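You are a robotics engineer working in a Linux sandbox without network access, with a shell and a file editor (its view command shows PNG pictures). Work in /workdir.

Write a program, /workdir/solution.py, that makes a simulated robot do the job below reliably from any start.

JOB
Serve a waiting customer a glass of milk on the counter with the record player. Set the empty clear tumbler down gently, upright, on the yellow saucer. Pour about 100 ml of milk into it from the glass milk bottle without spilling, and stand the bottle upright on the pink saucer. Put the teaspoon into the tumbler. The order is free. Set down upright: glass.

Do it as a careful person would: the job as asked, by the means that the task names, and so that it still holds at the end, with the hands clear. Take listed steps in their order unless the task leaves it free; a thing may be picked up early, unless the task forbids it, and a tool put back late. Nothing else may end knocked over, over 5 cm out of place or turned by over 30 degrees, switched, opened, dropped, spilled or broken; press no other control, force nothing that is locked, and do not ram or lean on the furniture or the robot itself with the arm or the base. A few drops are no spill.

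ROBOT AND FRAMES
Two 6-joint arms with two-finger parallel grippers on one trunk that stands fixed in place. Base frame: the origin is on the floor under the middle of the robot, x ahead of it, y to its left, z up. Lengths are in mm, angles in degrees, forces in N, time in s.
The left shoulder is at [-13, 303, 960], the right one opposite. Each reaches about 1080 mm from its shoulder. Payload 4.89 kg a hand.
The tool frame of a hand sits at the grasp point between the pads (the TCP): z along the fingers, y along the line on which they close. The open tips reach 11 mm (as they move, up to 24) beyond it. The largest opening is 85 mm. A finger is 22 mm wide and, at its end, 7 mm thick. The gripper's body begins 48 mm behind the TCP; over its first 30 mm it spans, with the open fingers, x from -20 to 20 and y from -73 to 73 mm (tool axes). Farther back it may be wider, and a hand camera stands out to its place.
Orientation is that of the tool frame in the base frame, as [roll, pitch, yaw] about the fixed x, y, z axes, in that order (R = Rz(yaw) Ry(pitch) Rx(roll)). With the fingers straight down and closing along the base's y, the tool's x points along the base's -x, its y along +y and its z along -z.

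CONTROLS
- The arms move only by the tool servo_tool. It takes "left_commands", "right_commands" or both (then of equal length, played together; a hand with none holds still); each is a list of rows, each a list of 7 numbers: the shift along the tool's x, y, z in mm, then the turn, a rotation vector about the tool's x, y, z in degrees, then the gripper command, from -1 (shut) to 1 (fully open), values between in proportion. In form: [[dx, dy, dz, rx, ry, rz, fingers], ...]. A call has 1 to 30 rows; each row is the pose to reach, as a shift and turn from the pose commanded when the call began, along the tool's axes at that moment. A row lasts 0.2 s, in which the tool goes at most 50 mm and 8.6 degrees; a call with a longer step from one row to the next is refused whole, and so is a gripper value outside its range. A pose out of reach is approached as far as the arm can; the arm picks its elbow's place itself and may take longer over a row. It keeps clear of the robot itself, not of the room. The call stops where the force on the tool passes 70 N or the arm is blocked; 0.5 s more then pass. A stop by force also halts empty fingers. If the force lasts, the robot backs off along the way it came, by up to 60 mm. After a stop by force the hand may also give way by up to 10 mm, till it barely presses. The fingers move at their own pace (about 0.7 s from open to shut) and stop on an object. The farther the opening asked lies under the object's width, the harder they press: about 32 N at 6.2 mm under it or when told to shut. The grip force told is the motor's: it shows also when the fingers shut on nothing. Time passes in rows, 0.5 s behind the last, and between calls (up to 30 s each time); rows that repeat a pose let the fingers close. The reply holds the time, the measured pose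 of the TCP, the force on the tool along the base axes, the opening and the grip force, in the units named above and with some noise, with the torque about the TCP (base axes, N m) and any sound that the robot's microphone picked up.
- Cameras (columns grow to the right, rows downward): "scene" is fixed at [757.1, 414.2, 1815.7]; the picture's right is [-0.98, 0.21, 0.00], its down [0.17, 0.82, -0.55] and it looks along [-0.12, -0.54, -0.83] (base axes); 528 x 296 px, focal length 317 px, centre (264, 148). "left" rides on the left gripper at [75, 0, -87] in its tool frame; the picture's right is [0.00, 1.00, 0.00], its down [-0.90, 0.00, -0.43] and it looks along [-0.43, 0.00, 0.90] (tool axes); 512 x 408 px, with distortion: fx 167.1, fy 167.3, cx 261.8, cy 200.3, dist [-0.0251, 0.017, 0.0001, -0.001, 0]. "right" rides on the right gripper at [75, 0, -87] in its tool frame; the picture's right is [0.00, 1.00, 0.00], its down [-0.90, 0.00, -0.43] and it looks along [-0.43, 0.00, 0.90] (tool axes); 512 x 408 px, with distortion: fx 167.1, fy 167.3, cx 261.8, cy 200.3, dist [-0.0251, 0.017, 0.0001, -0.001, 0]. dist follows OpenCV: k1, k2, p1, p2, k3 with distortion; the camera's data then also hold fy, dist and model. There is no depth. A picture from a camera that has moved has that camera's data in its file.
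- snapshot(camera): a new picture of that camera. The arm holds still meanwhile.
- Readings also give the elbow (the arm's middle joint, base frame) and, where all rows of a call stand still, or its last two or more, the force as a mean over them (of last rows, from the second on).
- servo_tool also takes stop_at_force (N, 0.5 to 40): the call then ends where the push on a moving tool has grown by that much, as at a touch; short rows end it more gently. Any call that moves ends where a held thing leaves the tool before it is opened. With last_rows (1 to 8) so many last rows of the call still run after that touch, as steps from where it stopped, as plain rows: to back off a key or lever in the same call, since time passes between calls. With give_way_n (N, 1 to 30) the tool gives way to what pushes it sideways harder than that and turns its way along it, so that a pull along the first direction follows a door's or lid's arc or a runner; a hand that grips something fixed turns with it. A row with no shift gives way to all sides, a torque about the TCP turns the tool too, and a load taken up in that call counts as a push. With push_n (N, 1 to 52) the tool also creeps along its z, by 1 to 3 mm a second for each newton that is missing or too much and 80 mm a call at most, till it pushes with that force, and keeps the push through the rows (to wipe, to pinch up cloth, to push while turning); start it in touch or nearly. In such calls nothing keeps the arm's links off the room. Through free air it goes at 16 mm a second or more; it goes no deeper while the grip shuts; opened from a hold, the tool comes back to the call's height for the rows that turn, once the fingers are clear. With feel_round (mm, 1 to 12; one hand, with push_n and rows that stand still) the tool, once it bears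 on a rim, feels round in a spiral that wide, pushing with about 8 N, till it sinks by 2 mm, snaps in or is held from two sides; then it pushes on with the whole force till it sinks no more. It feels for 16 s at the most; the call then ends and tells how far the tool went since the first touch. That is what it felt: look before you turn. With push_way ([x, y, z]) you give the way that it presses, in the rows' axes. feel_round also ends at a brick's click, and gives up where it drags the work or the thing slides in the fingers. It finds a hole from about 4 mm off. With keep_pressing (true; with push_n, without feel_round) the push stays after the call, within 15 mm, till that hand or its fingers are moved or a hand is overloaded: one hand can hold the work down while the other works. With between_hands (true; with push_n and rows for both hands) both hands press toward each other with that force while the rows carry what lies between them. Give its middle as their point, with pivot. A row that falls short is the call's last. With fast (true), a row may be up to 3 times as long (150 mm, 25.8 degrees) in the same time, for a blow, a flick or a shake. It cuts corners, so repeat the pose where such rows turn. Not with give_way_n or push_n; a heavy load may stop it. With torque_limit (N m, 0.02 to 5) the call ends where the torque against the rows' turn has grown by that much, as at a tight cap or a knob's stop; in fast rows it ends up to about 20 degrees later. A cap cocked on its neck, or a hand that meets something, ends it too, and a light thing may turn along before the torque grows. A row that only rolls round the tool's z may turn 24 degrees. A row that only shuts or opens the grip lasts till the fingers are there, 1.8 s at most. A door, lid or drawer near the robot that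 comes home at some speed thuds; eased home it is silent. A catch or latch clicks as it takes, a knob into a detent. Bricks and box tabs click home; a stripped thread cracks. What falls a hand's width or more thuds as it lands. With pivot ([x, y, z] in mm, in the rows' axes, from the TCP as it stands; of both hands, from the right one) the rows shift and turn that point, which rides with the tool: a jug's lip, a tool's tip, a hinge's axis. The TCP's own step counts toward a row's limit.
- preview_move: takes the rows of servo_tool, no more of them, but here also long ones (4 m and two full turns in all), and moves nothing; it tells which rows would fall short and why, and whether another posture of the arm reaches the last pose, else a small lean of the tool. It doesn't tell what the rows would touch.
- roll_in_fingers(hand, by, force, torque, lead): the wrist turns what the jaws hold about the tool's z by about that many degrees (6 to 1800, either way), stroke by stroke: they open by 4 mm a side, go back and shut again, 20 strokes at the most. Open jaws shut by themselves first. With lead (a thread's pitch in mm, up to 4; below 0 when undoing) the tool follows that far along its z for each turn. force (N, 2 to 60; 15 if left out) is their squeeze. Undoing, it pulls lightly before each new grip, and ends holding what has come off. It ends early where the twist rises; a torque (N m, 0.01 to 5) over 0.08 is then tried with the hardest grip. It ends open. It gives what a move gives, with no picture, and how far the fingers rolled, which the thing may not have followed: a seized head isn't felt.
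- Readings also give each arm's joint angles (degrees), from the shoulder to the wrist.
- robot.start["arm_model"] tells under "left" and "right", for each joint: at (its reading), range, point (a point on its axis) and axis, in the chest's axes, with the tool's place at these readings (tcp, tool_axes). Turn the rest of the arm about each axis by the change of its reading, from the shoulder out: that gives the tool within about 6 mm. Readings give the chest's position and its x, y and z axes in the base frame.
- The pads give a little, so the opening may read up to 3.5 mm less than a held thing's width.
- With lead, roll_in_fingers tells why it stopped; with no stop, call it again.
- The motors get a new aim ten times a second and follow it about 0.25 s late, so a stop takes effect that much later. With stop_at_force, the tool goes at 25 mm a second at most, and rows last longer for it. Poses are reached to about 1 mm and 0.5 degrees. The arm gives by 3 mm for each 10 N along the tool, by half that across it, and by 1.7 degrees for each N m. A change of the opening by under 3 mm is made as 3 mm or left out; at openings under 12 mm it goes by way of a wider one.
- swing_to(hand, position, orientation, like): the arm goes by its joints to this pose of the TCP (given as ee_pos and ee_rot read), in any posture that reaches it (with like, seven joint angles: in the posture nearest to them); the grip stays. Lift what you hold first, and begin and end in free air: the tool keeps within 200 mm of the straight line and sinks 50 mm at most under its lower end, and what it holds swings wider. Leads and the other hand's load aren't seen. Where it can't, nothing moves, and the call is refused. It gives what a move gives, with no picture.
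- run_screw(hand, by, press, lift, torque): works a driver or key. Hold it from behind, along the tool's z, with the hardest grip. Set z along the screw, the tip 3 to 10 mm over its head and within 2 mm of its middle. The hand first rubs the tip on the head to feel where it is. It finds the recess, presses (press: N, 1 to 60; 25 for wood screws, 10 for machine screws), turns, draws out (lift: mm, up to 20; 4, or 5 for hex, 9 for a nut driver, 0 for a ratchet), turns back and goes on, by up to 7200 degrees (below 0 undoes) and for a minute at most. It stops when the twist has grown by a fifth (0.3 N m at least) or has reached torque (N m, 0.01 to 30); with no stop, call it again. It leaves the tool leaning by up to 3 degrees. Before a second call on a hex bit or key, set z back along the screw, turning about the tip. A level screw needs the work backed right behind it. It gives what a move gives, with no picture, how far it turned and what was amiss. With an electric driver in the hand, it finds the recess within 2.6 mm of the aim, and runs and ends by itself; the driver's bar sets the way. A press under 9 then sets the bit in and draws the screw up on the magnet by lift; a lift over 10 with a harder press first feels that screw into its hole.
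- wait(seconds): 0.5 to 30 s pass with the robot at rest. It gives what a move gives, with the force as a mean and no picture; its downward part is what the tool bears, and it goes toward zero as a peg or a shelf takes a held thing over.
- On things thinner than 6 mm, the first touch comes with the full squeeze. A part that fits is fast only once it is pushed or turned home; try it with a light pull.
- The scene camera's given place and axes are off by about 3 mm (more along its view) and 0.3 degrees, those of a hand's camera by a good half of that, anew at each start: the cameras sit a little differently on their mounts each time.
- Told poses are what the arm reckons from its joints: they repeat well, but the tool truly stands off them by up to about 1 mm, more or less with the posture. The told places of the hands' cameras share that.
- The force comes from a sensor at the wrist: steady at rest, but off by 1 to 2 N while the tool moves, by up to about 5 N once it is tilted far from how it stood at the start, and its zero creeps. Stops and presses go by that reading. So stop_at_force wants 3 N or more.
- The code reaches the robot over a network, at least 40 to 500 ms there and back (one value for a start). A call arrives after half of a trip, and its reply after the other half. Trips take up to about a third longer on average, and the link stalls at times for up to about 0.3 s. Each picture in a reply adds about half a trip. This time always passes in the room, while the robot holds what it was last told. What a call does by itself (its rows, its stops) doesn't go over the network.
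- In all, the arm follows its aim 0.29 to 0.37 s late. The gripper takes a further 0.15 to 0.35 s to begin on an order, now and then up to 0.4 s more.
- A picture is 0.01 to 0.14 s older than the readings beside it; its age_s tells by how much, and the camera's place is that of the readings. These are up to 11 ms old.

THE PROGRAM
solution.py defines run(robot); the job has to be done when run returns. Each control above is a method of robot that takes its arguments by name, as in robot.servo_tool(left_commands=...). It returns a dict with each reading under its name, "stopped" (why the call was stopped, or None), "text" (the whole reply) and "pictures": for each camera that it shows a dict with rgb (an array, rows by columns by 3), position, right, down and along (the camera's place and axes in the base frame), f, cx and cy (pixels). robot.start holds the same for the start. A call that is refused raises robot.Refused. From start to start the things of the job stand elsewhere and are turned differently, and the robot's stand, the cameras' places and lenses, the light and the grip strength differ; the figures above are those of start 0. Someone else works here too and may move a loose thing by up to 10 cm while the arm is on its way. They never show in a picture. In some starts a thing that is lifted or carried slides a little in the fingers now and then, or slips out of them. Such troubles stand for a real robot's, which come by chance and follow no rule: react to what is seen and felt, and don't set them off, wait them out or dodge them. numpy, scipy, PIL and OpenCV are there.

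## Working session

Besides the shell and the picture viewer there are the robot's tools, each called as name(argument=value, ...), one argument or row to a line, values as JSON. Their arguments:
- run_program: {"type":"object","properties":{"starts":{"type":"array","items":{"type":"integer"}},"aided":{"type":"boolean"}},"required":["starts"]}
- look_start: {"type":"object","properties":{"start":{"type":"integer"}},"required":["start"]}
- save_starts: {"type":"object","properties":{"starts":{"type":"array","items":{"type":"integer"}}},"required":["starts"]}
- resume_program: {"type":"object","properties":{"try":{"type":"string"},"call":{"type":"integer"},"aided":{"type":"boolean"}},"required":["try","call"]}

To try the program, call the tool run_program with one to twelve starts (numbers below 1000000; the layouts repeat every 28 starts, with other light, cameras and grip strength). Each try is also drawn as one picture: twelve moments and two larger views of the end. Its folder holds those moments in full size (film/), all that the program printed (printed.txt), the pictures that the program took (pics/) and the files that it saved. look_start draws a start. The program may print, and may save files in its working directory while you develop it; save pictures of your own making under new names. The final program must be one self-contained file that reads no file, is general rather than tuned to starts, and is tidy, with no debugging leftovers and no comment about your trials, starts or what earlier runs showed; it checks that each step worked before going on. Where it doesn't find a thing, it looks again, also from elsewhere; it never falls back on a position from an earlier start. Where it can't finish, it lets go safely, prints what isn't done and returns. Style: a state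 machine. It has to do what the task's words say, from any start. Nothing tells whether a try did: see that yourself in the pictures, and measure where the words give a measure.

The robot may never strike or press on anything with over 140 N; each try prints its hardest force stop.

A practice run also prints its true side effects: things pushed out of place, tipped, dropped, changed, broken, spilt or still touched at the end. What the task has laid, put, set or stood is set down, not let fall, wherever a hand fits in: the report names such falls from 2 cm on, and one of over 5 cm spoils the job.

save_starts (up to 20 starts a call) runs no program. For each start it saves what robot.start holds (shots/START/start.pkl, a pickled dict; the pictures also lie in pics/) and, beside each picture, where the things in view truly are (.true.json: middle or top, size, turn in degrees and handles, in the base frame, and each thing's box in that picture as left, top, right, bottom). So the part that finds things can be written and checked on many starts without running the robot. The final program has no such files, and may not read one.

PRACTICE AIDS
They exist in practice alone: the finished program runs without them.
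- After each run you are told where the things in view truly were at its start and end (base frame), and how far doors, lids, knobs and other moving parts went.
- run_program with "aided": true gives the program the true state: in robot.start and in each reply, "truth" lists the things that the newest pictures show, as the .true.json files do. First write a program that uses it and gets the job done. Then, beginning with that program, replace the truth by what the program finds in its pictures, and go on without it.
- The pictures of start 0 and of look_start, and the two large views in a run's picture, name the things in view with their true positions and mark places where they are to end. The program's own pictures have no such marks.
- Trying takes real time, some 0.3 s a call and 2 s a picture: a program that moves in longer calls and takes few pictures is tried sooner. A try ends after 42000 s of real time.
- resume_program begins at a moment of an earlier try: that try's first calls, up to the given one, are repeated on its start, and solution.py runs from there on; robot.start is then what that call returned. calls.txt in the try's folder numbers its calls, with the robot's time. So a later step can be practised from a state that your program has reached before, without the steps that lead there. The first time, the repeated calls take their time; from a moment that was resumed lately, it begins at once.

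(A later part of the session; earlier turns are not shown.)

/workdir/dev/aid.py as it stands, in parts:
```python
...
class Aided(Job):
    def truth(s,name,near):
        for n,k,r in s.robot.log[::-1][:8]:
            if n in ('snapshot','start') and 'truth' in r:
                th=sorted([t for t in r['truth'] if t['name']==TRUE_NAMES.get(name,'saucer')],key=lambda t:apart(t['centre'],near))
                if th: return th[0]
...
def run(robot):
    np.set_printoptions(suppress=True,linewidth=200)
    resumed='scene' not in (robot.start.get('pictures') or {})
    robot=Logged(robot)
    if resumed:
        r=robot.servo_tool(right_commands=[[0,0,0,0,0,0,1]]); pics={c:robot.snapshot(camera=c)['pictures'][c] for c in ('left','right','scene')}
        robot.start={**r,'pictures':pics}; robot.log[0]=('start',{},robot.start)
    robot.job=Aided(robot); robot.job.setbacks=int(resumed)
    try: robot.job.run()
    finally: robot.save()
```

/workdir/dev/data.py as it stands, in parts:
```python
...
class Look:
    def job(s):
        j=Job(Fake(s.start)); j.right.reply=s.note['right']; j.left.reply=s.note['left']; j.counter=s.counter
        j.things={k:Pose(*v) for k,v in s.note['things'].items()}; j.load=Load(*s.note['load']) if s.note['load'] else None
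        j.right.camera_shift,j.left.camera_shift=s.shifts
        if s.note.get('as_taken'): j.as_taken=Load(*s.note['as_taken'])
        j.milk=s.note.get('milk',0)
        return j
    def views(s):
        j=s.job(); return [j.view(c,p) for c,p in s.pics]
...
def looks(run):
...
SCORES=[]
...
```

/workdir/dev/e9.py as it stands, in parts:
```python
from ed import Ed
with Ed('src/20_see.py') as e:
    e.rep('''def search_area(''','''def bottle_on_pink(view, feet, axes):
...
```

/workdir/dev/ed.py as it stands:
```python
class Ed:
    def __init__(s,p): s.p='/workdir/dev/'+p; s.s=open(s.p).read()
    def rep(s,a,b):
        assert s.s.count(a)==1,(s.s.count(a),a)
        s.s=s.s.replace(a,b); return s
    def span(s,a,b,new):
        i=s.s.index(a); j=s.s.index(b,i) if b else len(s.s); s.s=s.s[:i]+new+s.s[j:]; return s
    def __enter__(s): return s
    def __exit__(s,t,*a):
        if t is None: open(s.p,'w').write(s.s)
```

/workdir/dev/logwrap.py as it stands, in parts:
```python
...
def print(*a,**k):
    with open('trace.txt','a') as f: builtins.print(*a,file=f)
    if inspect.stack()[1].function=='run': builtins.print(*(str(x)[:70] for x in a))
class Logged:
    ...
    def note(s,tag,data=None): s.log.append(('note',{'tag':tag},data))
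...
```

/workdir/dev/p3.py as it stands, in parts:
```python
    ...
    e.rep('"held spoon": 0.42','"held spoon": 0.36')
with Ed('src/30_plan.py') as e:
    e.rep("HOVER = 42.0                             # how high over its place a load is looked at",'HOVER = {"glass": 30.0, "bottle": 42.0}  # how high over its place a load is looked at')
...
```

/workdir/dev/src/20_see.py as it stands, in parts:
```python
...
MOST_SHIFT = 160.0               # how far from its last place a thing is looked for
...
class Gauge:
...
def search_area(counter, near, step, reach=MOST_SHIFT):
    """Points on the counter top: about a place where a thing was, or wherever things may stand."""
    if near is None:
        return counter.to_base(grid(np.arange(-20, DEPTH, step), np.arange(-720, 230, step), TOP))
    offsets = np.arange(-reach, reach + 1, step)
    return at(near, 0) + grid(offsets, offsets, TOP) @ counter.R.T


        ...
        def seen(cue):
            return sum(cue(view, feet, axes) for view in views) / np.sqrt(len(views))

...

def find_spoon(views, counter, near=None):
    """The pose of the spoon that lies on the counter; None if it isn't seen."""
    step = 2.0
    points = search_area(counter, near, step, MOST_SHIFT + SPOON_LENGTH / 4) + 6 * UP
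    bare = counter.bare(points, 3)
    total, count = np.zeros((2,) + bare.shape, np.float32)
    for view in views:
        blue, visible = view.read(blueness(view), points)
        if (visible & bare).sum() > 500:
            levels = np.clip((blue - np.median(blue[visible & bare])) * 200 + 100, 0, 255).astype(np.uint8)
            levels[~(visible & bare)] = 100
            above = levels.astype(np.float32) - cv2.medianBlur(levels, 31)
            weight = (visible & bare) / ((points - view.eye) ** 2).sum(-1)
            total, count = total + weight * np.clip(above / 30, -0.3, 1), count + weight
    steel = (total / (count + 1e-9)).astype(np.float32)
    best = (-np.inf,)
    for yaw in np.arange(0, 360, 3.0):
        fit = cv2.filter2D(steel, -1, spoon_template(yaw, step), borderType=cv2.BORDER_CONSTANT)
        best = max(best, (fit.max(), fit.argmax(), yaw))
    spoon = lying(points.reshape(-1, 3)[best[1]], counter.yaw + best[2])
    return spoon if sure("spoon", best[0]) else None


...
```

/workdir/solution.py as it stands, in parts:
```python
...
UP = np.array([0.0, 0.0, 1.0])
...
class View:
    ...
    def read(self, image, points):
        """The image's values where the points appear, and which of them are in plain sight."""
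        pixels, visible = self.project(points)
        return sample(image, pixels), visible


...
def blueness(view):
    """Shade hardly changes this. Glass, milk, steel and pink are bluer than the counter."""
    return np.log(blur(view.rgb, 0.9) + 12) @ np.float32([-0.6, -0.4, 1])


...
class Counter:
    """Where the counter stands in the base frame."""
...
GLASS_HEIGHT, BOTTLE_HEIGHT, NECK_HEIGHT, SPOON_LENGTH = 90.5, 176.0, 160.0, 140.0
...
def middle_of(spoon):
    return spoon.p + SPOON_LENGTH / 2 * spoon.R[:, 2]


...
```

```bash
cd /workdir/dev; python - <<'E'
from ed import Ed
with Ed('src/20_see.py') as e:
    e.span('def find_spoon(','    steel = (total','''def small_blue(blue, known):
    """Near 1 on small blue things in a map of the counter; not on what may be a large one's fringe."""
    levels = np.clip((blue - np.median(blue[known])) * 200 + 100, 0, 255).astype(np.uint8)
    usual = cv2.medianBlur(np.where(known, levels, np.uint8(100)), 31)
    large = cv2.morphologyEx(np.where(known, levels, np.uint8(255)), cv2.MORPH_OPEN,
                             cv2.getStructuringElement(cv2.MORPH_ELLIPSE, (31, 31)))
    return np.clip((levels.astype(np.float32) - np.maximum(usual, large)) / 30, -0.3, 1)


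def find_spoon(views, counter, near=None):
    """The pose of the spoon that lies on the counter; None if it isn't seen."""
    step = 2.0
    points = search_area(counter, near, step, MOST_SHIFT + SPOON_LENGTH / 4) + 6 * UP
    bare = counter.bare(points, 3)
    total, count = np.zeros((2,) + bare.shape, np.float32)
    for view in views:
        blue, visible = view.read(blueness(view), points)
        if (visible & bare).sum() > 500:
            weight = (visible & bare) / ((points - view.eye) ** 2).sum(-1)
            total, count = total + weight * small_blue(blue, visible & bare), count + weight
''')
E
cat src/*.py logwrap.py aid.py > ../solution.py; sed -i 's/robot.job.setbacks=int(resumed)/robot.job.setbacks=8*int(resumed); robot.job.milk=100.*resumed/' ../solution.py; python - <<'E'
import os; os.chdir('/workdir/dev'); import sys; sys.path.insert(0,'.')
from data import *
l=[l for l in looks('016_39') if l.i==27][0]; print(middle_of(find_spoon(l.views(),Counter(*l.note['counter']),middle_of(l.job().things['spoon']))),SCORES)
E
```

```text
[671.17080658 -86.71435124 906.        ] [np.float32(0.9639832)]
```

resume_program(
  try="015_start39",
  call=175,
  aided=true,
)

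```text
start 39: the program ran to its end; ended at 552 s after 69 calls; force stops 0; side effects: none; picture: runs/017_start39/film.png
truly, at the start (base frame, mm): glass middle [998.0, -178.0, 945.0], turned 23.0 degrees; saucer middle [648.0, 14.0, 907.0], turned -100.0 degrees; milk bottle middle [847.0, -20.0, 987.0], turned -34.0 degrees; saucer middle [643.0, 216.0, 907.0], turned 141.0 degrees; teaspoon middle [655.0, -139.0, 907.0], turned 110.0 degrees; wine tap middle [885.0, 120.0, 1242.0], turned to 0.0 degrees (shut 0.0, open 55.0)
truly, at the end (base frame, mm): glass middle [649.0, 15.0, 950.0], turned 46.0 degrees; saucer middle [648.0, 14.0, 907.0], turned -100.0 degrees; milk bottle middle [642.0, 215.0, 995.0], turned -64.0 degrees; saucer middle [643.0, 216.0, 907.0], turned 141.0 degrees; teaspoon middle [662.0, 21.0, 971.0], turned -153.0 degrees; wine tap middle [885.0, 120.0, 1242.0], turned to 0.0 degrees (shut 0.0, open 55.0); record player power switch middle [723.0, -315.0, 975.0], turned to -0.0 degrees (shut 0.0, open 50.0)
truly, parts that move: wine tap turns from 0 (shut) to 55 (open) degrees: 0 at the start, 0 to 0 on the way, 0 at the end; record player power switch turns from 0 (shut) to 50 (open) degrees: -0 at the start, -0 to -0 on the way, -0 at the end; record platter turns from 0 (shut) to 360 (open) degrees: -0 at the start, -0 to -0 on the way, -0 at the end; record speed dial turns from 0 (shut) to 90 (open) degrees: 0 at the start, 0 to 0 on the way, 0 at the end; ribbon print button slides from 0 (shut) to 3 (open) mm: -0 at the start, -0 to -0 on the way, -0 at the end; tone arm turns from 0 (shut) to 41 (open) degrees: 0 at the start, 0 to 0 on the way, 0 at the end
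Served, with 100 ml of milk.
```

```bash
cd /workdir/runs/017_start39; grep -v "^    score" trace.txt | cut -c1-250
```

```text
[4 4 394s] FIND_ROOM
[5 5 394s] SURVEY
[21 16 410s]   counter [559.9 122.8   0. ] -0.19 yellow saucer [645.  13. 900.] err [-2.7 -0.5] | pink saucer [642. 217. 900.] err [-1.1  1. ] | bottle [640. 216. 907.] err [-2.5  0.5] | glass [647.  15. 905.] err [-1.7  0.4] | spoon [671. -92. 906.]
[21 16 410s] SHIFT_SPOON
[27 21 438s]   again off 5.1 spoon [670. -87. 906.] err [-1.8  6.4]
[30 23 441s]   again off 1.4 spoon [671. -86. 906.] err [-0.8  7.4]
  INHAND 35 453.9 spoon [-27.1  -0.3  16.8] 0 8.1 ['shift_spoon', 'state']
[40 33 465s] SURVEY
[56 44 478s]   counter [559.9 122.8   0. ] -0.19 yellow saucer [646.  13. 900.] err [-2.1 -0.8] | pink saucer [642. 213. 900.] err [-0.9 -3.4] | bottle [639. 213. 907.] err [-2.7 -2.1] | glass [648.  15. 905.] err [-1.5  0.3] | spoon [ 651. -138.  90
[56 44 478s] TAKE_SPOON
[62 49 506s]   again off 4.2 spoon [ 650. -135.  906.] err [-1.   4.5]
[65 51 508s]   again off 1.4 spoon [ 651. -136.  906.] err [0.  3.5]
  INHAND 70 519.5 spoon [47.9 -0.5 16.4] 0 8.7 ['take', 'take_spoon', 'state']
[74 59 526s]   load spoon slide [ 1.4  0.  -1.3] w 8.7 err [-1.9  0.2  3.4]
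[74 59 526s] PLACE_SPOON
[77 61 531s]   load spoon slide [ 2.   0.  -3.2] w 8.7 err [-2.4  0.3  4.7]
[77 61 531s]   again off 0.5 glass [648.  15. 905.] err [-1.4  0.1]
  INHAND 79 542.3 spoon [44.3 -0.3 16.2] 0 8.7 ['feel_toward', 'place_spoon', 'state']
  INHAND 80 543.8 spoon [51.7 -1.2 28. ] 0 30.4 ['set_opening', 'place_spoon', 'state']
[81 65 546s] CHECK_SPOON
[83 66 546s] FINISH
Served, with 100 ml of milk.
```

View /workdir/runs/017_start39/film.png

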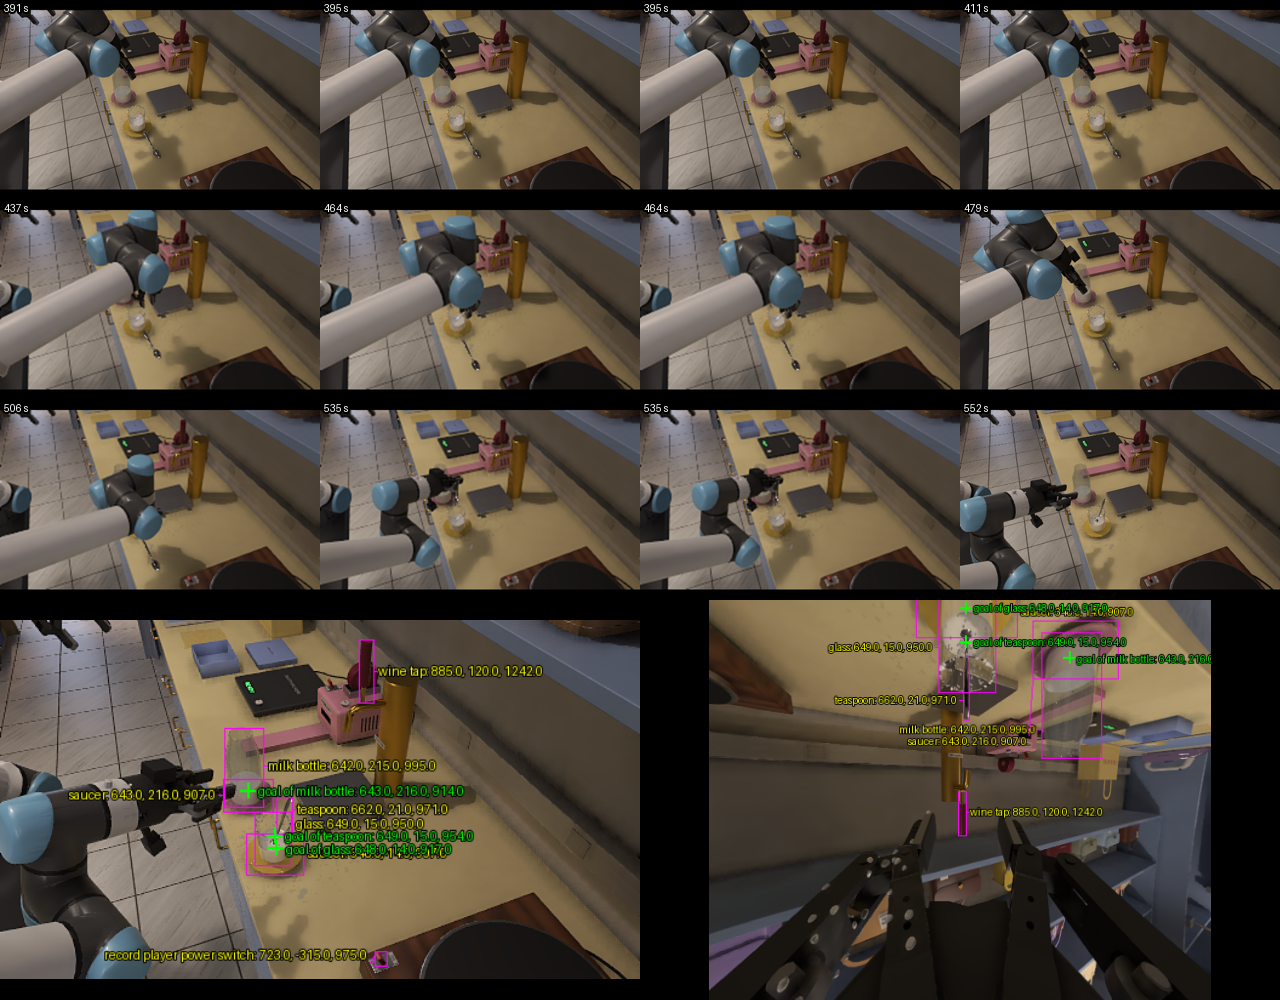

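```bash
cd /workdir/dev; ls -t *.py | head -60 | tr '\n' ' '; grep -l "ml" t_*.py | tr '\n' ' '; cat src/*.py > ../solution.py; python -m pyflakes ../solution.py 2>&1 | head; awk 'length>115' ../solution.py; wc ../solution.py; grep -niE "trial|start [0-9]|debug|earlier run|truth" ../solution.py
```

```text
t_fs.py t_fs2.py t_sp11.py t_sp10.py t_sp9.py t_sp8.py t_shift.py aid.py t_edge.py t_sp7.py logwrap.py e10.py t_marg.py t_marg2.py t_b8.py e9.py t_b7.py t_b6.py t_b4.py t_b5.py t_b3.py t_b2.py data.py e8.py e7.py t_neck3.py e6.py t_tap2.py t_tap.py t_neck2.py e5.py t_lb3.py t_sb2.py t_sb.py t_lb2.py t_lb.py t_neck.py t_fall3.py fake.py e4.py t_fall2.py t_fall.py e3.py e2.py t_sp6.py e1.py t_sp5.py t_sp4.py t_sp3.py t_sp2.py t_sp1.py t_sp0.py p3.py p2.py p1.py t31.py t30.py t29.py t28.py t27.py t_held.py t_hough.py t_lb2.py t_lb3.py t_tilt.py 
python3.13: No module named pyflakes
                short, (abs(pitch - 30) + short ** 2) / 10) for pitch in (15, 21, 30, 40) for short in (-2, 2, 6, 10)]
 1911 10912 91035 ../solution.py
```

```bash
cd /workdir/dev; python - <<'E'
from data import *
l=looks('015_50')[-1]; print(l.state, l.truth['glass'], l.truth['bottle'])
E
grep -h "level milk\|Served" ../runs/015_start*/trace.txt | grep -v "0.0 -> 0.0" | cut -c1-100; cat ../runs/015_start50/pics/$(ls ../runs/015_start50/pics | grep json | tail -1)
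```

```text
['check_spoon', '_run_code'] {'name': 'glass', 'centre': [775.0, -284.0, 950.0], 'size': [72.0, 70.0, 90.0], 'yaw': -179.0, 'tilt': 0, 'foot_top_z': [905.0, 995.0]} {'name': 'milk bottle', 'centre': [655.0, 74.0, 994.0], 'size': [80.0, 78.0, 175.0], 'yaw': -72.0, 'tilt': 1, 'foot_top_z': [906.0, 1083.0]}
[110 82 145s]   level milk 104.0 -> 106.8 full 343.4889780233528 kept 234.0
Served, with 107 ml of milk.
[110 82 140s]   level milk 102.0 -> 106.5 full 288.26566965946967 kept 182.0
Served, with 107 ml of milk.
[119 88 144s]   level milk 102.0 -> 107.3 full 265.0718801466388 kept 164.0
Served, with 107 ml of milk.
[109 81 140s]   level milk 104.0 -> 103.3 full 245.1914891356409 kept 147.0
Served, with 103 ml of milk.
[138 105 178s]   level milk 102.0 -> 105.8 full 266.1763463139165 kept 178.0
Served, with 106 ml of milk.
[110 82 156s]   level milk 102.0 -> 105.8 full 320.2951885105219 kept 217.0
Served, with 106 ml of milk.
[112 83 138s]   level milk 101.0 -> 103.0 full 319.19072234324426 kept 219.0
Served, with 103 ml of milk.
[173 131 285s]   level milk 102.0 -> 102.7 full 280.5344064885261 kept 178.0
[112 83 140s]   level milk 101.6 -> 107.8 full 297.101398997691 kept 184.4
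Served, with 108 ml of milk.
[163 125 236s]   level milk 100.0 -> 101.0 full 307.04159450318997 kept 206.0
Served, with 101 ml of milk.
[179 135 268s]   level milk 102.0 -> 102.0 full 347.90684269246344 kept 243.0
Served, with 102 ml of milk.
[106 79 144s]   level milk 100.0 -> 104.4 full 301.5192636668017 kept 201.5
Served, with 104 ml of milk.
{"position": [612.6, -285.8, 1007.6], "right": [-0.0143, 0.9999, 0.0089], "down": [-0.0938, -0.0103, 0.9956], "along": [0.9955, 0.0133, 0.0939], "f": 167.1, "cx": 261.8, "cy": 200.3, "fy": 167.3, "dist": [-0.0251, 0.017, 0.0001, -0.001, 0], "model": "radial", "age_s": 0.041}
```

```bash
cd /workdir/dev; python - <<'E'
from ed import Ed
with Ed('src/30_plan.py') as e:
    e.rep('''                short, (abs(pitch - 30) + short ** 2) / 10) for pitch in (15, 21, 30, 40) for short in (-2, 2, 6, 10)]
''','''                short, (abs(pitch - 30) + short ** 2) / 10)
               for pitch in (15, 21, 30, 40) for short in (-2, 2, 6, 10)]
''')
E
cat src/*.py > ../solution.py; cat > unused.py <<'E'
import ast,re
s=open('/workdir/solution.py').read(); t=ast.parse(s); names=set()
for n in ast.walk(t):
    if isinstance(n,(ast.FunctionDef,ast.ClassDef)): names.add(n.name)
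    if isinstance(n,ast.Name) and isinstance(n.ctx,ast.Store): names.add(n.id)
    if isinstance(n,ast.alias): names.add(n.asname or n.name)
    if isinstance(n,ast.arg): names.add(n.arg)
print('used once:',[n for n in names if len(re.findall(r'\b'+n+r'\b',s))<2])
for f in ast.walk(t):
    if isinstance(f,ast.FunctionDef):
        st={n.id for n in ast.walk(f) if isinstance(n,ast.Name) and isinstance(n.ctx,ast.Store)}|{a.arg for a in f.args.args}; ld={n.id for n in ast.walk(f) if isinstance(n,ast.Name) and isinstance(n.ctx,ast.Load)}
        if st-ld-{'_','self'}: print(f.name,st-ld-{'_'})
E
python unused.py; export OMP_NUM_THREADS=1 OPENBLAS_NUM_THREADS=1; python fake.py "[2]" "range(0,14)" > /tmp/f0 & python fake.py "[2]" "range(14,28)" > /tmp/f1; wait; cat /tmp/f0 /tmp/f1 | cut -c1-12 | tr '\n' ' '; grep FAIL /tmp/f0 /tmp/f1 | cut -c1-700
```

```text
used once: []
0 2 OK  t227 1 2 OK  t191 2 2 FAIL t17 3 2 OK  t223 4 2 OK  t165 5 2 OK  t174 6 2 OK  t164 7 2 OK  t166 8 2 OK  t194 9 2 OK  t245 10 2 OK  t16 11 2 OK  t26 12 2 OK  t16 13 2 OK  t16 14 2 OK  t32 15 2 OK  t16 16 2 OK  t21 17 2 OK  t16 18 2 OK  t20 19 2 OK  t17 20 2 OK  t26 21 2 OK  t17 22 2 OK  t16 23 2 OK  t16 24 2 OK  t16 25 2 OK  t32 26 2 OK  t16 27 2 OK  t17 /tmp/f0:2 2 FAIL t179 p81 cpu11 ml 0 19.7 | glass / body / take_bottle: there is no room to grasp the bottle / neck / take_bottle: there is no room to grasp the bottle / neck / take_bottle: there is no room to grasp the bottle / neck / take_bottle: there is no room to grasp the bottle / neck / take_bottle: there is no room to grasp the bottle / neck / take_bottle: there is no room to grasp the bottle / neck / take_bottle: there is no room to grasp the bottle / neck / take_bottle: there is no room to grasp the bottle / neck / take_bottle: there is no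 room to grasp the bottle / neck / take_bottle: there is no room to grasp the bottle / neck / take_bottle: there is no room to grasp the bottle /
```

run_program(
  starts=[56,57,58,59,60,61,62,63,64,65,66,67],
)

```text
start 56: the program ran to its end; ended at 261 s after 142 calls; force stops 0; side effects: none; picture: runs/018_start56/film.png
truly, at the start (base frame, mm): glass middle [1003.0, -235.0, 945.0], turned -122.0 degrees; saucer middle [632.0, -45.0, 907.0], turned -163.0 degrees; milk bottle middle [776.0, -144.0, 987.0], turned -19.0 degrees; saucer middle [686.0, 123.0, 907.0], turned -108.0 degrees; teaspoon middle [612.0, -281.0, 907.0], turned 109.0 degrees
truly, at the end (base frame, mm): glass middle [632.0, -48.0, 950.0], turned -98.0 degrees; saucer middle [632.0, -45.0, 907.0], turned -163.0 degrees; milk bottle middle [686.0, 123.0, 994.0], turned -13.0 degrees; saucer middle [686.0, 123.0, 907.0], turned -108.0 degrees; teaspoon middle [646.0, -43.0, 974.0], turned -134.0 degrees; wine tap middle [885.0, 70.0, 1242.0], turned to 0.0 degrees (shut 0.0, open 55.0)
truly, parts that move: record player power switch turns from 0 (shut) to 50 (open) degrees: -0 at the start, -0 to -0 on the way, -0 at the end; record platter turns from 0 (shut) to 360 (open) degrees: -0 at the start, -0 to -0 on the way, -0 at the end; record speed dial turns from 0 (shut) to 90 (open) degrees: 0 at the start, 0 to 0 on the way, 0 at the end; wine tap turns from 0 (shut) to 55 (open) degrees: 0 at the start, 0 to 0 on the way, 0 at the end; ribbon print button slides from 0 (shut) to 3 (open) mm: -0 at the start, -0 to -0 on the way, -0 at the end; ribbon printer power switch turns from 0 (shut) to 50 (open) degrees: -0 at the start, -0 to -0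 on the way, -0 at the end; tag pad button slides from 0 (shut) to 3 (open) mm: -0 at the start, -0 to -0 on the way, -0 at the end; wrapping fifth column first drawer slides from 0 (shut) to 408 (open) mm: 0 at the start, 0 to 0 on the way, 0 at the end
take_spoon: the spoon isn't in the hand
Served, with 107 ml of milk.

start 57: the program ran to its end; ended at 381 s after 191 calls; force stops 0; side effects: glass tipped; picture: runs/018_start57/film.png
truly, at the start (base frame, mm): glass middle [969.0, -247.0, 945.0], turned 11.0 degrees; saucer middle [757.0, -69.0, 907.0], turned 24.0 degrees; milk bottle middle [1084.0, -249.0, 987.0], turned 19.0 degrees; saucer middle [660.0, 142.0, 907.0], turned 118.0 degrees; teaspoon middle [672.0, -195.0, 907.0], turned 8.0 degrees; record player power switch middle [723.0, -365.0, 975.0], turned to -0.0 degrees (shut 0.0, open 50.0); wine tap middle [885.0, 70.0, 1242.0], turned to 0.0 degrees (shut 0.0, open 55.0)
truly, at the end (base frame, mm): glass middle [927.0, -152.0, 933.0], turned -14.0 degrees; saucer middle [757.0, -69.0, 907.0], turned 24.0 degrees; milk bottle middle [660.0, 142.0, 994.0], turned 57.0 degrees; saucer middle [660.0, 142.0, 907.0], turned 118.0 degrees; teaspoon middle [672.0, -195.0, 907.0], turned 8.0 degrees; wine tap middle [885.0, 70.0, 1242.0], turned to 0.0 degrees (shut 0.0, open 55.0)
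truly, parts that move: record player power switch turns from 0 (shut) to 50 (open) degrees: -0 at the start, -0 to -0 on the way, -0 at the end; wine tap turns from 0 (shut) to 55 (open) degrees: 0 at the start, 0 to 0 on the way, 0 at the end; record platter turns from 0 (shut) to 360 (open) degrees: -0 at the start, -0 to -0 on the way, -0 at the end; record speed dial turns from 0 (shut) to 90 (open) degrees: 0 at the start, 0 to 0 on the way, 0 at the end; ribbon print button slides from 0 (shut) to 3 (open) mm: -0 at the start, -0 to -0 on the way, -0 at the end; wrapping fifth column first drawer slides from 0 (shut) to 408 (open) mm: 0 at the start, 0 to 0 on the way, 0 at the end; tone arm turns from 0 (shut) to 41 (open) degrees: 0 at the start, 0 to 0 on the way, 0 at the end; ribbon printer power switch turns from 0 (shut) to 50 (open) degrees: -0 at the start, -0 to -0 on the way, -0 at the end
place_glass: a move was stopped: stopped in row 7 (right hand): the held thing left the tool; the commanded pose is now the measured one
take_glass: there is no room to grasp the glass
take_glass: there is no room to grasp the glass
take_glass: there is no room to grasp the glass
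take_glass: there is no room to grasp the glass
take_glass: there is no room to grasp the glass
take_glass: there is no room to grasp the glass
take_glass: there is no room to grasp the glass
take_glass: there is no room to grasp the glass
take_glass: there is no room to grasp the glass
take_glass: there is no room to grasp the glass
take_glass: there is no room to grasp the glass
Not done: the tumbler isn't on the yellow saucer; only 0 ml of milk are poured; the teaspoon isn't in the tumbler

start 58: the program ran to its end; ended at 278 s after 141 calls; force stops 0; side effects: none; picture: runs/018_start58/film.png
truly, at the start (base frame, mm): glass middle [896.0, -142.0, 945.0], turned 31.0 degrees; saucer middle [693.0, -89.0, 907.0], turned -105.0 degrees; milk bottle middle [1020.0, -88.0, 987.0], turned -105.0 degrees; saucer middle [710.0, 129.0, 907.0], turned -171.0 degrees; teaspoon middle [670.0, -274.0, 907.0], turned 72.0 degrees
truly, at the end (base frame, mm): glass middle [691.0, -87.0, 950.0], turned 42.0 degrees; saucer middle [693.0, -89.0, 907.0], turned -105.0 degrees; milk bottle middle [706.0, 127.0, 995.0], turned -111.0 degrees; saucer middle [709.0, 128.0, 907.0], turned -174.0 degrees; teaspoon middle [704.0, -83.0, 972.0], turned -163.0 degrees; record player power switch middle [773.0, -365.0, 975.0], turned to -0.0 degrees (shut 0.0, open 50.0); wine tap middle [935.0, 70.0, 1242.0], turned to 0.0 degrees (shut 0.0, open 55.0)
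truly, parts that move: record player power switch turns from 0 (shut) to 50 (open) degrees: -0 at the start, -0 to -0 on the way, -0 at the end; record platter turns from 0 (shut) to 360 (open) degrees: -0 at the start, -0 to -0 on the way, -0 at the end; record speed dial turns from 0 (shut) to 90 (open) degrees: 0 at the start, 0 to 0 on the way, 0 at the end; wine tap turns from 0 (shut) to 55 (open) degrees: 0 at the start, 0 to 0 on the way, 0 at the end; ribbon print button slides from 0 (shut) to 3 (open) mm: -0 at the start, -0 to -0 on the way, -0 at the end; ribbon printer power switch turns from 0 (shut) to 50 (open) degrees: -0 at the start, -0 to -0 on the way, -0 at the end; tag pad button slides from 0 (shut) to 3 (open) mm: -0 at the start, -0 to -0 on the way, -0 at the end; wrapping fifth column first drawer slides from 0 (shut) to 408 (open) mm: 0 at the start, 0 to 0 on the way, 0 at the end
take_spoon: the spoon isn't in the hand
Served, with 99 ml of milk.

start 59: the program ran to its end; ended at 286 s after 143 calls; force stops 0; side effects: none; picture: runs/018_start59/film.png
truly, at the start (base frame, mm): glass middle [945.0, -298.0, 945.0], turned 4.0 degrees; saucer middle [644.0, -83.0, 907.0], turned 157.0 degrees; milk bottle middle [1091.0, -190.0, 988.0], turned 144.0 degrees; saucer middle [629.0, 86.0, 907.0], turned -108.0 degrees; teaspoon middle [749.0, -292.0, 907.0], turned -91.0 degrees; record player power switch middle [723.0, -415.0, 975.0], turned to -0.0 degrees (shut 0.0, open 50.0)
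truly, at the end (base frame, mm): glass middle [645.0, -82.0, 950.0], turned 26.0 degrees; saucer middle [644.0, -83.0, 907.0], turned 157.0 degrees; milk bottle middle [630.0, 86.0, 994.0], turned 173.0 degrees; saucer middle [629.0, 86.0, 907.0], turned -108.0 degrees; teaspoon middle [657.0, -75.0, 972.0], turned -161.0 degrees; wine tap middle [885.0, 20.0, 1242.0], turned to 0.0 degrees (shut 0.0, open 55.0)
truly, parts that move: record player power switch turns from 0 (shut) to 50 (open) degrees: -0 at the start, -0 to -0 on the way, -0 at the end; record platter turns from 0 (shut) to 360 (open) degrees: -0 at the start, -0 to -0 on the way, -0 at the end; record speed dial turns from 0 (shut) to 90 (open) degrees: 0 at the start, 0 to 0 on the way, 0 at the end; wine tap turns from 0 (shut) to 55 (open) degrees: 0 at the start, 0 to 0 on the way, 0 at the end; ribbon print button slides from 0 (shut) to 3 (open) mm: -0 at the start, -0 to -0 on the way, -0 at the end; wrapping fifth column first drawer slides from 0 (shut) to 408 (open) mm: 0 at the start, 0 to 0 on the way, 0 at the end; ribbon printer power switch turns from 0 (shut) to 50 (open) degrees: -0 at the start, -0 to -0 on the way, -0 at the end; tag pad button slides from 0 (shut) to 3 (open) mm: -0 at the start, -0 to -0 on the way, -0 at the end
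Served, with 105 ml of milk.

start 60: the program ran to its end; ended at 249 s after 120 calls; force stops 0; side effects: none; picture: runs/018_start60/film.png
truly, at the start (base frame, mm): glass middle [883.0, -137.0, 945.0], turned 98.0 degrees; saucer middle [694.0, -143.0, 907.0], turned 17.0 degrees; milk bottle middle [1070.0, -128.0, 987.0], turned -14.0 degrees; saucer middle [706.0, 111.0, 907.0], turned -88.0 degrees; teaspoon middle [646.0, -424.0, 907.0], turned 78.0 degrees; record player power switch middle [773.0, -365.0, 975.0], turned to -0.0 degrees (shut 0.0, open 50.0)
truly, at the end (base frame, mm): glass middle [694.0, -141.0, 950.0], turned 104.0 degrees; saucer middle [694.0, -143.0, 907.0], turned 17.0 degrees; milk bottle middle [706.0, 111.0, 994.0], turned -6.0 degrees; saucer middle [706.0, 111.0, 907.0], turned -88.0 degrees; teaspoon middle [708.0, -140.0, 972.0], turned -171.0 degrees; record player power switch middle [773.0, -365.0, 975.0], turned to -0.0 degrees (shut 0.0, open 50.0); wine tap middle [935.0, 70.0, 1242.0], turned to 0.0 degrees (shut 0.0, open 55.0)
truly, parts that move: record player power switch turns from 0 (shut) to 50 (open) degrees: -0 at the start, -0 to -0 on the way, -0 at the end; record platter turns from 0 (shut) to 360 (open) degrees: -0 at the start, -0 to -0 on the way, -0 at the end; record speed dial turns from 0 (shut) to 90 (open) degrees: 0 at the start, 0 to 0 on the way, 0 at the end; wine tap turns from 0 (shut) to 55 (open) degrees: 0 at the start, 0 to 0 on the way, 0 at the end; ribbon print button slides from 0 (shut) to 3 (open) mm: -0 at the start, -0 to -0 on the way, -0 at the end; ribbon printer power switch turns from 0 (shut) to 50 (open) degrees: -0 at the start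, -0 to -0 on the way, -0 at the end; tag pad button slides from 0 (shut) to 3 (open) mm: -0 at the start, -0 to -0 on the way, -0 at the end; tone arm turns from 0 (shut) to 41 (open) degrees: 0 at the start, 0 to 0 on the way, 0 at the end
Served, with 117 ml of milk.

start 61: the program ran to its end; ended at 243 s after 130 calls; force stops 0; side effects: teaspoon on the floor; picture: runs/018_start61/film.png
truly, at the start (base frame, mm): glass middle [927.0, -257.0, 945.0], turned -113.0 degrees; saucer middle [723.0, -167.0, 907.0], turned 58.0 degrees; milk bottle middle [1066.0, -266.0, 987.0], turned 32.0 degrees; saucer middle [656.0, 120.0, 907.0], turned 25.0 degrees; teaspoon middle [614.0, -323.0, 907.0], turned -21.0 degrees; record player power switch middle [723.0, -365.0, 975.0], turned to -0.0 degrees (shut 0.0, open 50.0); wine tap middle [885.0, 70.0, 1242.0], turned to 0.0 degrees (shut 0.0, open 55.0)
truly, at the end (base frame, mm): glass middle [724.0, -166.0, 950.0], turned -104.0 degrees; saucer middle [723.0, -167.0, 907.0], turned 59.0 degrees; milk bottle middle [656.0, 120.0, 994.0], turned 65.0 degrees; saucer middle [656.0, 120.0, 907.0], turned 25.0 degrees; wine tap middle [885.0, 70.0, 1242.0], turned to 0.0 degrees (shut 0.0, open 55.0); record player power switch middle [723.0, -365.0, 975.0], turned to -0.0 degrees (shut 0.0, open 50.0)
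truly, parts that move: record player power switch turns from 0 (shut) to 50 (open) degrees: -0 at the start, -0 to -0 on the way, -0 at the end; wine tap turns from 0 (shut) to 55 (open) degrees: 0 at the start, 0 to 0 on the way, 0 at the end; record platter turns from 0 (shut) to 360 (open) degrees: -0 at the start, -0 to -0 on the way, -0 at the end; record speed dial turns from 0 (shut) to 90 (open) degrees: 0 at the start, 0 to 0 on the way, 0 at the end; ribbon print button slides from 0 (shut) to 3 (open) mm: -0 at the start, -0 to -0 on the way, -0 at the end; wrapping fifth column first drawer slides from 0 (shut) to 408 (open) mm: 0 at the start, 0 to 0 on the way, 0 at the end; ribbon printer power switch turns from 0 (shut) to 50 (open) degrees: -0 at the start, -0 to -0 on the way, -0 at the end; tag pad button slides from 0 (shut) to 3 (open) mm: -0 at the start, -0 to -0 on the way, -0 at the end
place_spoon: a move was stopped: stopped in row 1 (right hand): the held thing left the tool; the commanded pose is now the measured one
Served, with 107 ml of milk.

start 62: the program ran to its end; ended at 216 s after 124 calls; force stops 0; side effects: none; picture: runs/018_start62/film.png
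truly, at the start (base frame, mm): glass middle [809.0, -121.0, 945.0], turned 38.0 degrees; saucer middle [680.0, 0.0, 907.0], turned 0.0 degrees; milk bottle middle [1048.0, -139.0, 987.0], turned 141.0 degrees; saucer middle [647.0, 157.0, 907.0], turned 73.0 degrees; teaspoon middle [701.0, -142.0, 907.0], turned -119.0 degrees; record player power switch middle [723.0, -315.0, 975.0], turned to -0.0 degrees (shut 0.0, open 50.0); silk scarf middle [578.0, -714.0, 1204.0], its own corners [[504.0, -736.0, 1122.0], [644.0, -735.0, 1120.0], [652.0, -697.0, 1057.0], [512.0, -698.0, 1055.0]], 15% lying open; wine tap middle [885.0, 120.0, 1242.0], turned to 0.0 degrees (shut 0.0, open 55.0)
truly, at the end (base frame, mm): glass middle [680.0, -1.0, 950.0], turned 50.0 degrees; saucer middle [680.0, 0.0, 907.0], turned 0.0 degrees; milk bottle middle [647.0, 157.0, 994.0], turned 163.0 degrees; saucer middle [647.0, 157.0, 907.0], turned 73.0 degrees; teaspoon middle [692.0, 5.0, 972.0], turned -157.0 degrees; wine tap middle [885.0, 120.0, 1242.0], turned to 0.0 degrees (shut 0.0, open 55.0)
truly, parts that move: record player power switch turns from 0 (shut) to 50 (open) degrees: -0 at the start, -0 to -0 on the way, -0 at the end; wine tap turns from 0 (shut) to 55 (open) degrees: 0 at the start, 0 to 0 on the way, 0 at the end; record platter turns from 0 (shut) to 360 (open) degrees: -0 at the start, -0 to -0 on the way, -0 at the end; record speed dial turns from 0 (shut) to 90 (open) degrees: 0 at the start, 0 to 0 on the way, 0 at the end; ribbon print button slides from 0 (shut) to 3 (open) mm: -0 at the start, -0 to -0 on the way, -0 at the end; ribbon printer power switch turns from 0 (shut) to 50 (open) degrees: -0 at the start, -0 to -0 on the way, -0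 at the end; tag pad button slides from 0 (shut) to 3 (open) mm: -0 at the start, -0 to -0 on the way, -0 at the end
Served, with 105 ml of milk.

start 63: the program ran to its end; ended at 270 s after 151 calls; force stops 0; side effects: none; picture: runs/018_start63/film.png
truly, at the start (base frame, mm): glass middle [867.0, -261.0, 945.0], turned 142.0 degrees; saucer middle [802.0, -86.0, 907.0], turned -144.0 degrees; milk bottle middle [974.0, -139.0, 987.0], turned 107.0 degrees; saucer middle [654.0, 170.0, 907.0], turned -10.0 degrees; teaspoon middle [635.0, -114.0, 907.0], turned 124.0 degrees; record player power switch middle [723.0, -365.0, 975.0], turned to -0.0 degrees (shut 0.0, open 50.0)
truly, at the end (base frame, mm): glass middle [802.0, -88.0, 950.0], turned 154.0 degrees; saucer middle [802.0, -86.0, 907.0], turned -144.0 degrees; milk bottle middle [650.0, 167.0, 995.0], turned 112.0 degrees; saucer middle [654.0, 170.0, 907.0], turned -10.0 degrees; teaspoon middle [815.0, -85.0, 972.0], turned -167.0 degrees; wine tap middle [885.0, 70.0, 1242.0], turned to 0.0 degrees (shut 0.0, open 55.0)
truly, parts that move: record player power switch turns from 0 (shut) to 50 (open) degrees: -0 at the start, -0 to -0 on the way, -0 at the end; record platter turns from 0 (shut) to 360 (open) degrees: -0 at the start, -0 to -0 on the way, -0 at the end; record speed dial turns from 0 (shut) to 90 (open) degrees: 0 at the start, 0 to 0 on the way, 0 at the end; wine tap turns from 0 (shut) to 55 (open) degrees: 0 at the start, 0 to 0 on the way, 0 at the end; ribbon print button slides from 0 (shut) to 3 (open) mm: -0 at the start, -0 to -0 on the way, -0 at the end; wrapping fifth column first drawer slides from 0 (shut) to 408 (open)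 mm: 0 at the start, 0 to 0 on the way, 0 at the end; tone arm turns from 0 (shut) to 41 (open) degrees: 0 at the start, 0 to 0 on the way, 0 at the end; ribbon printer power switch turns from 0 (shut) to 50 (open) degrees: -0 at the start, -0 to -0 on the way, -0 at the end
take_glass: the glass has slid in the fingers
Served, with 106 ml of milk.

start 64: the program ran to its end; ended at 303 s after 155 calls; force stops 0; side effects: none; picture: runs/018_start64/film.png
truly, at the start (base frame, mm): glass middle [766.0, -255.0, 945.0], turned 47.0 degrees; saucer middle [786.0, -116.0, 907.0], turned -165.0 degrees; milk bottle middle [1040.0, 6.0, 987.0], turned -150.0 degrees; saucer middle [652.0, 142.0, 907.0], turned -167.0 degrees; teaspoon middle [637.0, -246.0, 907.0], turned 133.0 degrees
truly, at the end (base frame, mm): glass middle [785.0, -116.0, 950.0], turned 67.0 degrees; saucer middle [786.0, -116.0, 907.0], turned -165.0 degrees; milk bottle middle [653.0, 142.0, 994.0], turned -164.0 degrees; saucer middle [652.0, 142.0, 907.0], turned -167.0 degrees; teaspoon middle [799.0, -115.0, 972.0], turned -159.0 degrees; record player power switch middle [723.0, -365.0, 975.0], turned to -0.0 degrees (shut 0.0, open 50.0); wine tap middle [885.0, 70.0, 1242.0], turned to 0.0 degrees (shut 0.0, open 55.0)
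truly, parts that move: record player power switch turns from 0 (shut) to 50 (open) degrees: -0 at the start, -0 to -0 on the way, -0 at the end; record platter turns from 0 (shut) to 360 (open) degrees: -0 at the start, -0 to -0 on the way, -0 at the end; record speed dial turns from 0 (shut) to 90 (open) degrees: 0 at the start, 0 to 0 on the way, 0 at the end; wine tap turns from 0 (shut) to 55 (open) degrees: 0 at the start, 0 to 0 on the way, 0 at the end; ribbon print button slides from 0 (shut) to 3 (open) mm: -0 at the start, -0 to -0 on the way, -0 at the end; wrapping fifth column first drawer slides from 0 (shut) to 408 (open) mm: 0 at the start, 0 to 0 on the way, 0 at the end; ribbon printer power switch turns from 0 (shut) to 50 (open) degrees: -0 at the start, -0 to -0 on the way, -0 at the end; tag pad button slides from 0 (shut) to 3 (open) mm: -0 at the start, -0 to -0 on the way, -0 at the end
take_spoon: the spoon isn't in the hand
Served, with 98 ml of milk.

start 65: the program ran to its end; ended at 208 s after 117 calls; force stops 0; side effects: none; picture: runs/018_start65/film.png
truly, at the start (base frame, mm): glass middle [803.0, -158.0, 945.0], turned 130.0 degrees; saucer middle [664.0, -168.0, 907.0], turned 76.0 degrees; milk bottle middle [983.0, -171.0, 987.0], turned 39.0 degrees; saucer middle [678.0, 101.0, 907.0], turned 49.0 degrees; teaspoon middle [629.0, -345.0, 907.0], turned -91.0 degrees
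truly, at the end (base frame, mm): glass middle [664.0, -169.0, 950.0], turned 132.0 degrees; saucer middle [664.0, -168.0, 907.0], turned 76.0 degrees; milk bottle middle [678.0, 101.0, 994.0], turned 55.0 degrees; saucer middle [678.0, 101.0, 907.0], turned 49.0 degrees; teaspoon middle [677.0, -166.0, 972.0], turned -171.0 degrees; record player power switch middle [723.0, -365.0, 975.0], turned to -0.0 degrees (shut 0.0, open 50.0); wine tap middle [885.0, 70.0, 1242.0], turned to 0.0 degrees (shut 0.0, open 55.0)
truly, parts that move: record player power switch turns from 0 (shut) to 50 (open) degrees: -0 at the start, -0 to -0 on the way, -0 at the end; record platter turns from 0 (shut) to 360 (open) degrees: -0 at the start, -0 to -0 on the way, -0 at the end; record speed dial turns from 0 (shut) to 90 (open) degrees: 0 at the start, 0 to 0 on the way, 0 at the end; wine tap turns from 0 (shut) to 55 (open) degrees: 0 at the start, 0 to 0 on the way, 0 at the end; ribbon print button slides from 0 (shut) to 3 (open) mm: -0 at the start, -0 to -0 on the way, -0 at the end; ribbon printer power switch turns from 0 (shut) to 50 (open) degrees: -0 at the start, -0 to -0 on the way, -0 at the end; tag pad button slides from 0 (shut) to 3 (open) mm: -0 at the start, -0 to -0 on the way, -0 at the end; wrapping fifth column first drawer slides from 0 (shut) to 408 (open) mm: 0 at the start, 0 to 0 on the way, 0 at the end
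Served, with 105 ml of milk.

start 66: the program ran to its end; ended at 232 s after 120 calls; force stops 0; side effects: none; picture: runs/018_start66/film.png
truly, at the start (base frame, mm): glass middle [855.0, -140.0, 945.0], turned -96.0 degrees; saucer middle [676.0, -72.0, 907.0], turned -70.0 degrees; milk bottle middle [975.0, -179.0, 987.0], turned -122.0 degrees; saucer middle [662.0, 130.0, 907.0], turned -120.0 degrees; teaspoon middle [623.0, -278.0, 907.0], turned -66.0 degrees; record player power switch middle [723.0, -365.0, 975.0], turned to -0.0 degrees (shut 0.0, open 50.0); wine tap middle [885.0, 70.0, 1242.0], turned to 0.0 degrees (shut 0.0, open 55.0); silk scarf middle [578.0, -764.0, 1204.0], its own corners [[504.0, -786.0, 1122.0], [644.0, -785.0, 1120.0], [652.0, -747.0, 1057.0], [512.0, -748.0, 1055.0]], 15% lying open
truly, at the end (base frame, mm): glass middle [675.0, -75.0, 950.0], turned -84.0 degrees; saucer middle [676.0, -72.0, 907.0], turned -70.0 degrees; milk bottle middle [662.0, 130.0, 994.0], turned -94.0 degrees; saucer middle [662.0, 130.0, 907.0], turned -120.0 degrees; teaspoon middle [688.0, -70.0, 972.0], turned -160.0 degrees; record player power switch middle [723.0, -365.0, 975.0], turned to -0.0 degrees (shut 0.0, open 50.0); wine tap middle [885.0, 70.0, 1242.0], turned to 0.0 degrees (shut 0.0, open 55.0)
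truly, parts that move: record player power switch turns from 0 (shut) to 50 (open) degrees: -0 at the start, -0 to -0 on the way, -0 at the end; wine tap turns from 0 (shut) to 55 (open) degrees: 0 at the start, 0 to 0 on the way, 0 at the end; record platter turns from 0 (shut) to 360 (open) degrees: -0 at the start, -0 to -0 on the way, -0 at the end; record speed dial turns from 0 (shut) to 90 (open) degrees: 0 at the start, 0 to 0 on the way, 0 at the end; ribbon print button slides from 0 (shut) to 3 (open) mm: -0 at the start, -0 to -0 on the way, -0 at the end; wrapping fifth column first drawer slides from 0 (shut) to 408 (open) mm: 0 at the start, 0 to 0 on the way, 0 at the end; ribbon printer power switch turns from 0 (shut) to 50 (open) degrees: -0 at the start, -0 to -0 on the way, -0 at the end; tag pad button slides from 0 (shut) to 3 (open) mm: -0 at the start, -0 to -0 on the way, -0 at the end
Served, with 107 ml of milk.

start 67: the program ran to its end; ended at 278 s after 118 calls; force stops 0; side effects: none; picture: runs/018_start67/film.png
truly, at the start (base frame, mm): glass middle [998.0, -178.0, 945.0], turned 23.0 degrees; saucer middle [648.0, 14.0, 907.0], turned -100.0 degrees; milk bottle middle [847.0, -20.0, 987.0], turned -34.0 degrees; saucer middle [643.0, 216.0, 907.0], turned 141.0 degrees; teaspoon middle [655.0, -139.0, 907.0], turned 110.0 degrees; record player power switch middle [723.0, -315.0, 975.0], turned to -0.0 degrees (shut 0.0, open 50.0)
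truly, at the end (base frame, mm): glass middle [646.0, 15.0, 950.0], turned 45.0 degrees; saucer middle [648.0, 14.0, 907.0], turned -100.0 degrees; milk bottle middle [643.0, 216.0, 994.0], turned -24.0 degrees; saucer middle [643.0, 216.0, 907.0], turned 141.0 degrees; teaspoon middle [659.0, 20.0, 972.0], turned -152.0 degrees; wine tap middle [885.0, 120.0, 1242.0], turned to 0.0 degrees (shut 0.0, open 55.0)
truly, parts that move: record player power switch turns from 0 (shut) to 50 (open) degrees: -0 at the start, -0 to -0 on the way, -0 at the end; record platter turns from 0 (shut) to 360 (open) degrees: -0 at the start, -0 to -0 on the way, -0 at the end; record speed dial turns from 0 (shut) to 90 (open) degrees: 0 at the start, 0 to 0 on the way, 0 at the end; wine tap turns from 0 (shut) to 55 (open) degrees: 0 at the start, 0 to 0 on the way, 0 at the end; ribbon print button slides from 0 (shut) to 3 (open) mm: -0 at the start, -0 to -0 on the way, -0 at the end; ribbon printer power switch turns from 0 (shut) to 50 (open) degrees: -0 at the start, -0 to -0 on the way, -0 at the end; tag pad button slides from 0 (shut) to 3 (open) mm: -0 at the start, -0 to -0 on the way, -0 at the end; wrapping fifth column first drawer slides from 0 (shut) to 408 (open) mm: 0 at the start, 0 to 0 on the way, 0 at the end
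Served, with 105 ml of milk.
```

```bash
cd /workdir; cmp solution.py <(cat dev/src/*.py) && echo same; cp solution.py dev/final_018.py; sed -n 92,131p runs/018_start61/calls.txt | tr '\n' ';'; ls runs/018_start61/pics | grep png | tail -14 | tr '\n' ' '; echo; sed -n 1,48p runs/018_start57/calls.txt | tr '\n' ';'; ls runs/018_start57/pics | grep png | head -24 | tr '\n' ' '
```

```text
same
92 162.0 s servo_tool;93 164.0 s servo_tool;94 164.1 s snapshot;95 164.3 s snapshot;96 164.5 s snapshot;97 168.9 s servo_tool;98 173.3 s swing_to;99 175.1 s servo_tool;100 177.7 s servo_tool;101 183.5 s servo_tool;102 185.1 s servo_tool;103 185.2 s snapshot;104 186.7 s servo_tool;105 186.8 s snapshot;106 188.4 s servo_tool;107 190.4 s servo_tool;108 193.9 s servo_tool;109 195.5 s servo_tool;110 197.3 s servo_tool;111 200.1 s servo_tool;112 205.9 s servo_tool;113 206.0 s snapshot;114 207.8 s servo_tool;115 209.3 s servo_tool;116 211.3 s servo_tool;117 212.5 s servo_tool;118 214.5 s servo_tool;119 216.3 s servo_tool;120 216.4 s snapshot;121 218.7 s servo_tool;122 218.8 s snapshot;123 220.8 s servo_tool;124 220.9 s snapshot;125 223.0 s servo_tool;126 223.1 s snapshot;127 223.3 s snapshot;128 223.5 s snapshot;129 241.9 s servo_tool;130 243.1 s servo_tool;106_left.png 107_scene.png 114_right.png 115_left.png 116_scene.png 125_right.png 127_right.png 137_right.png 144_right.png 147_right.png 149_right.png 151_right.png 152_left.png 153_scene.png 
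1 3.3 s servo_tool;2 4.2 s servo_tool;3 6.0 s servo_tool;4 6.1 s snapshot;5 8.4 s servo_tool;6 8.4 s snapshot;7 10.5 s servo_tool;8 10.7 s snapshot;9 12.6 s servo_tool;10 12.7 s snapshot;11 13.1 s snapshot;12 13.2 s snapshot;13 22.6 s servo_tool;14 25.4 s servo_tool;15 25.5 s snapshot;16 27.1 s servo_tool;17 30.9 s servo_tool;18 32.8 s servo_tool;19 34.5 s servo_tool;20 34.5 s snapshot;21 37.4 s servo_tool;22 38.7 s servo_tool;23 40.6 s servo_tool;24 41.8 s servo_tool;25 43.7 s servo_tool;26 46.2 s servo_tool;27 46.2 s snapshot;28 48.4 s servo_tool;29 48.4 s snapshot;30 50.4 s servo_tool;31 50.4 s snapshot;32 52.4 s servo_tool;33 52.5 s snapshot;34 52.6 s snapshot;35 52.7 s snapshot;36 69.7 s servo_tool;37 73.0 s servo_tool;38 73.0 s snapshot;39 74.7 s servo_tool;40 74.8 s snapshot;41 76.5 s servo_tool;42 79.7 s servo_tool;43 81.6 s servo_tool;44 83.3 s servo_tool;45 83.3 s snapshot;46 90.5 s servo_tool;47 92.6 s servo_tool;48 92.7 s snapshot;000_left.png 000_right.png 000_scene.png 005_right.png 007_right.png 009_right.png 012_right.png 013_left.png 014_scene.png 018_right.png 024_right.png 033_right.png 035_right.png 038_right.png 040_right.png 041_left.png 042_scene.png 046_right.png 049_right.png 055_right.png 059_right.png 060_left.png 061_scene.png 068_right.png 
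```

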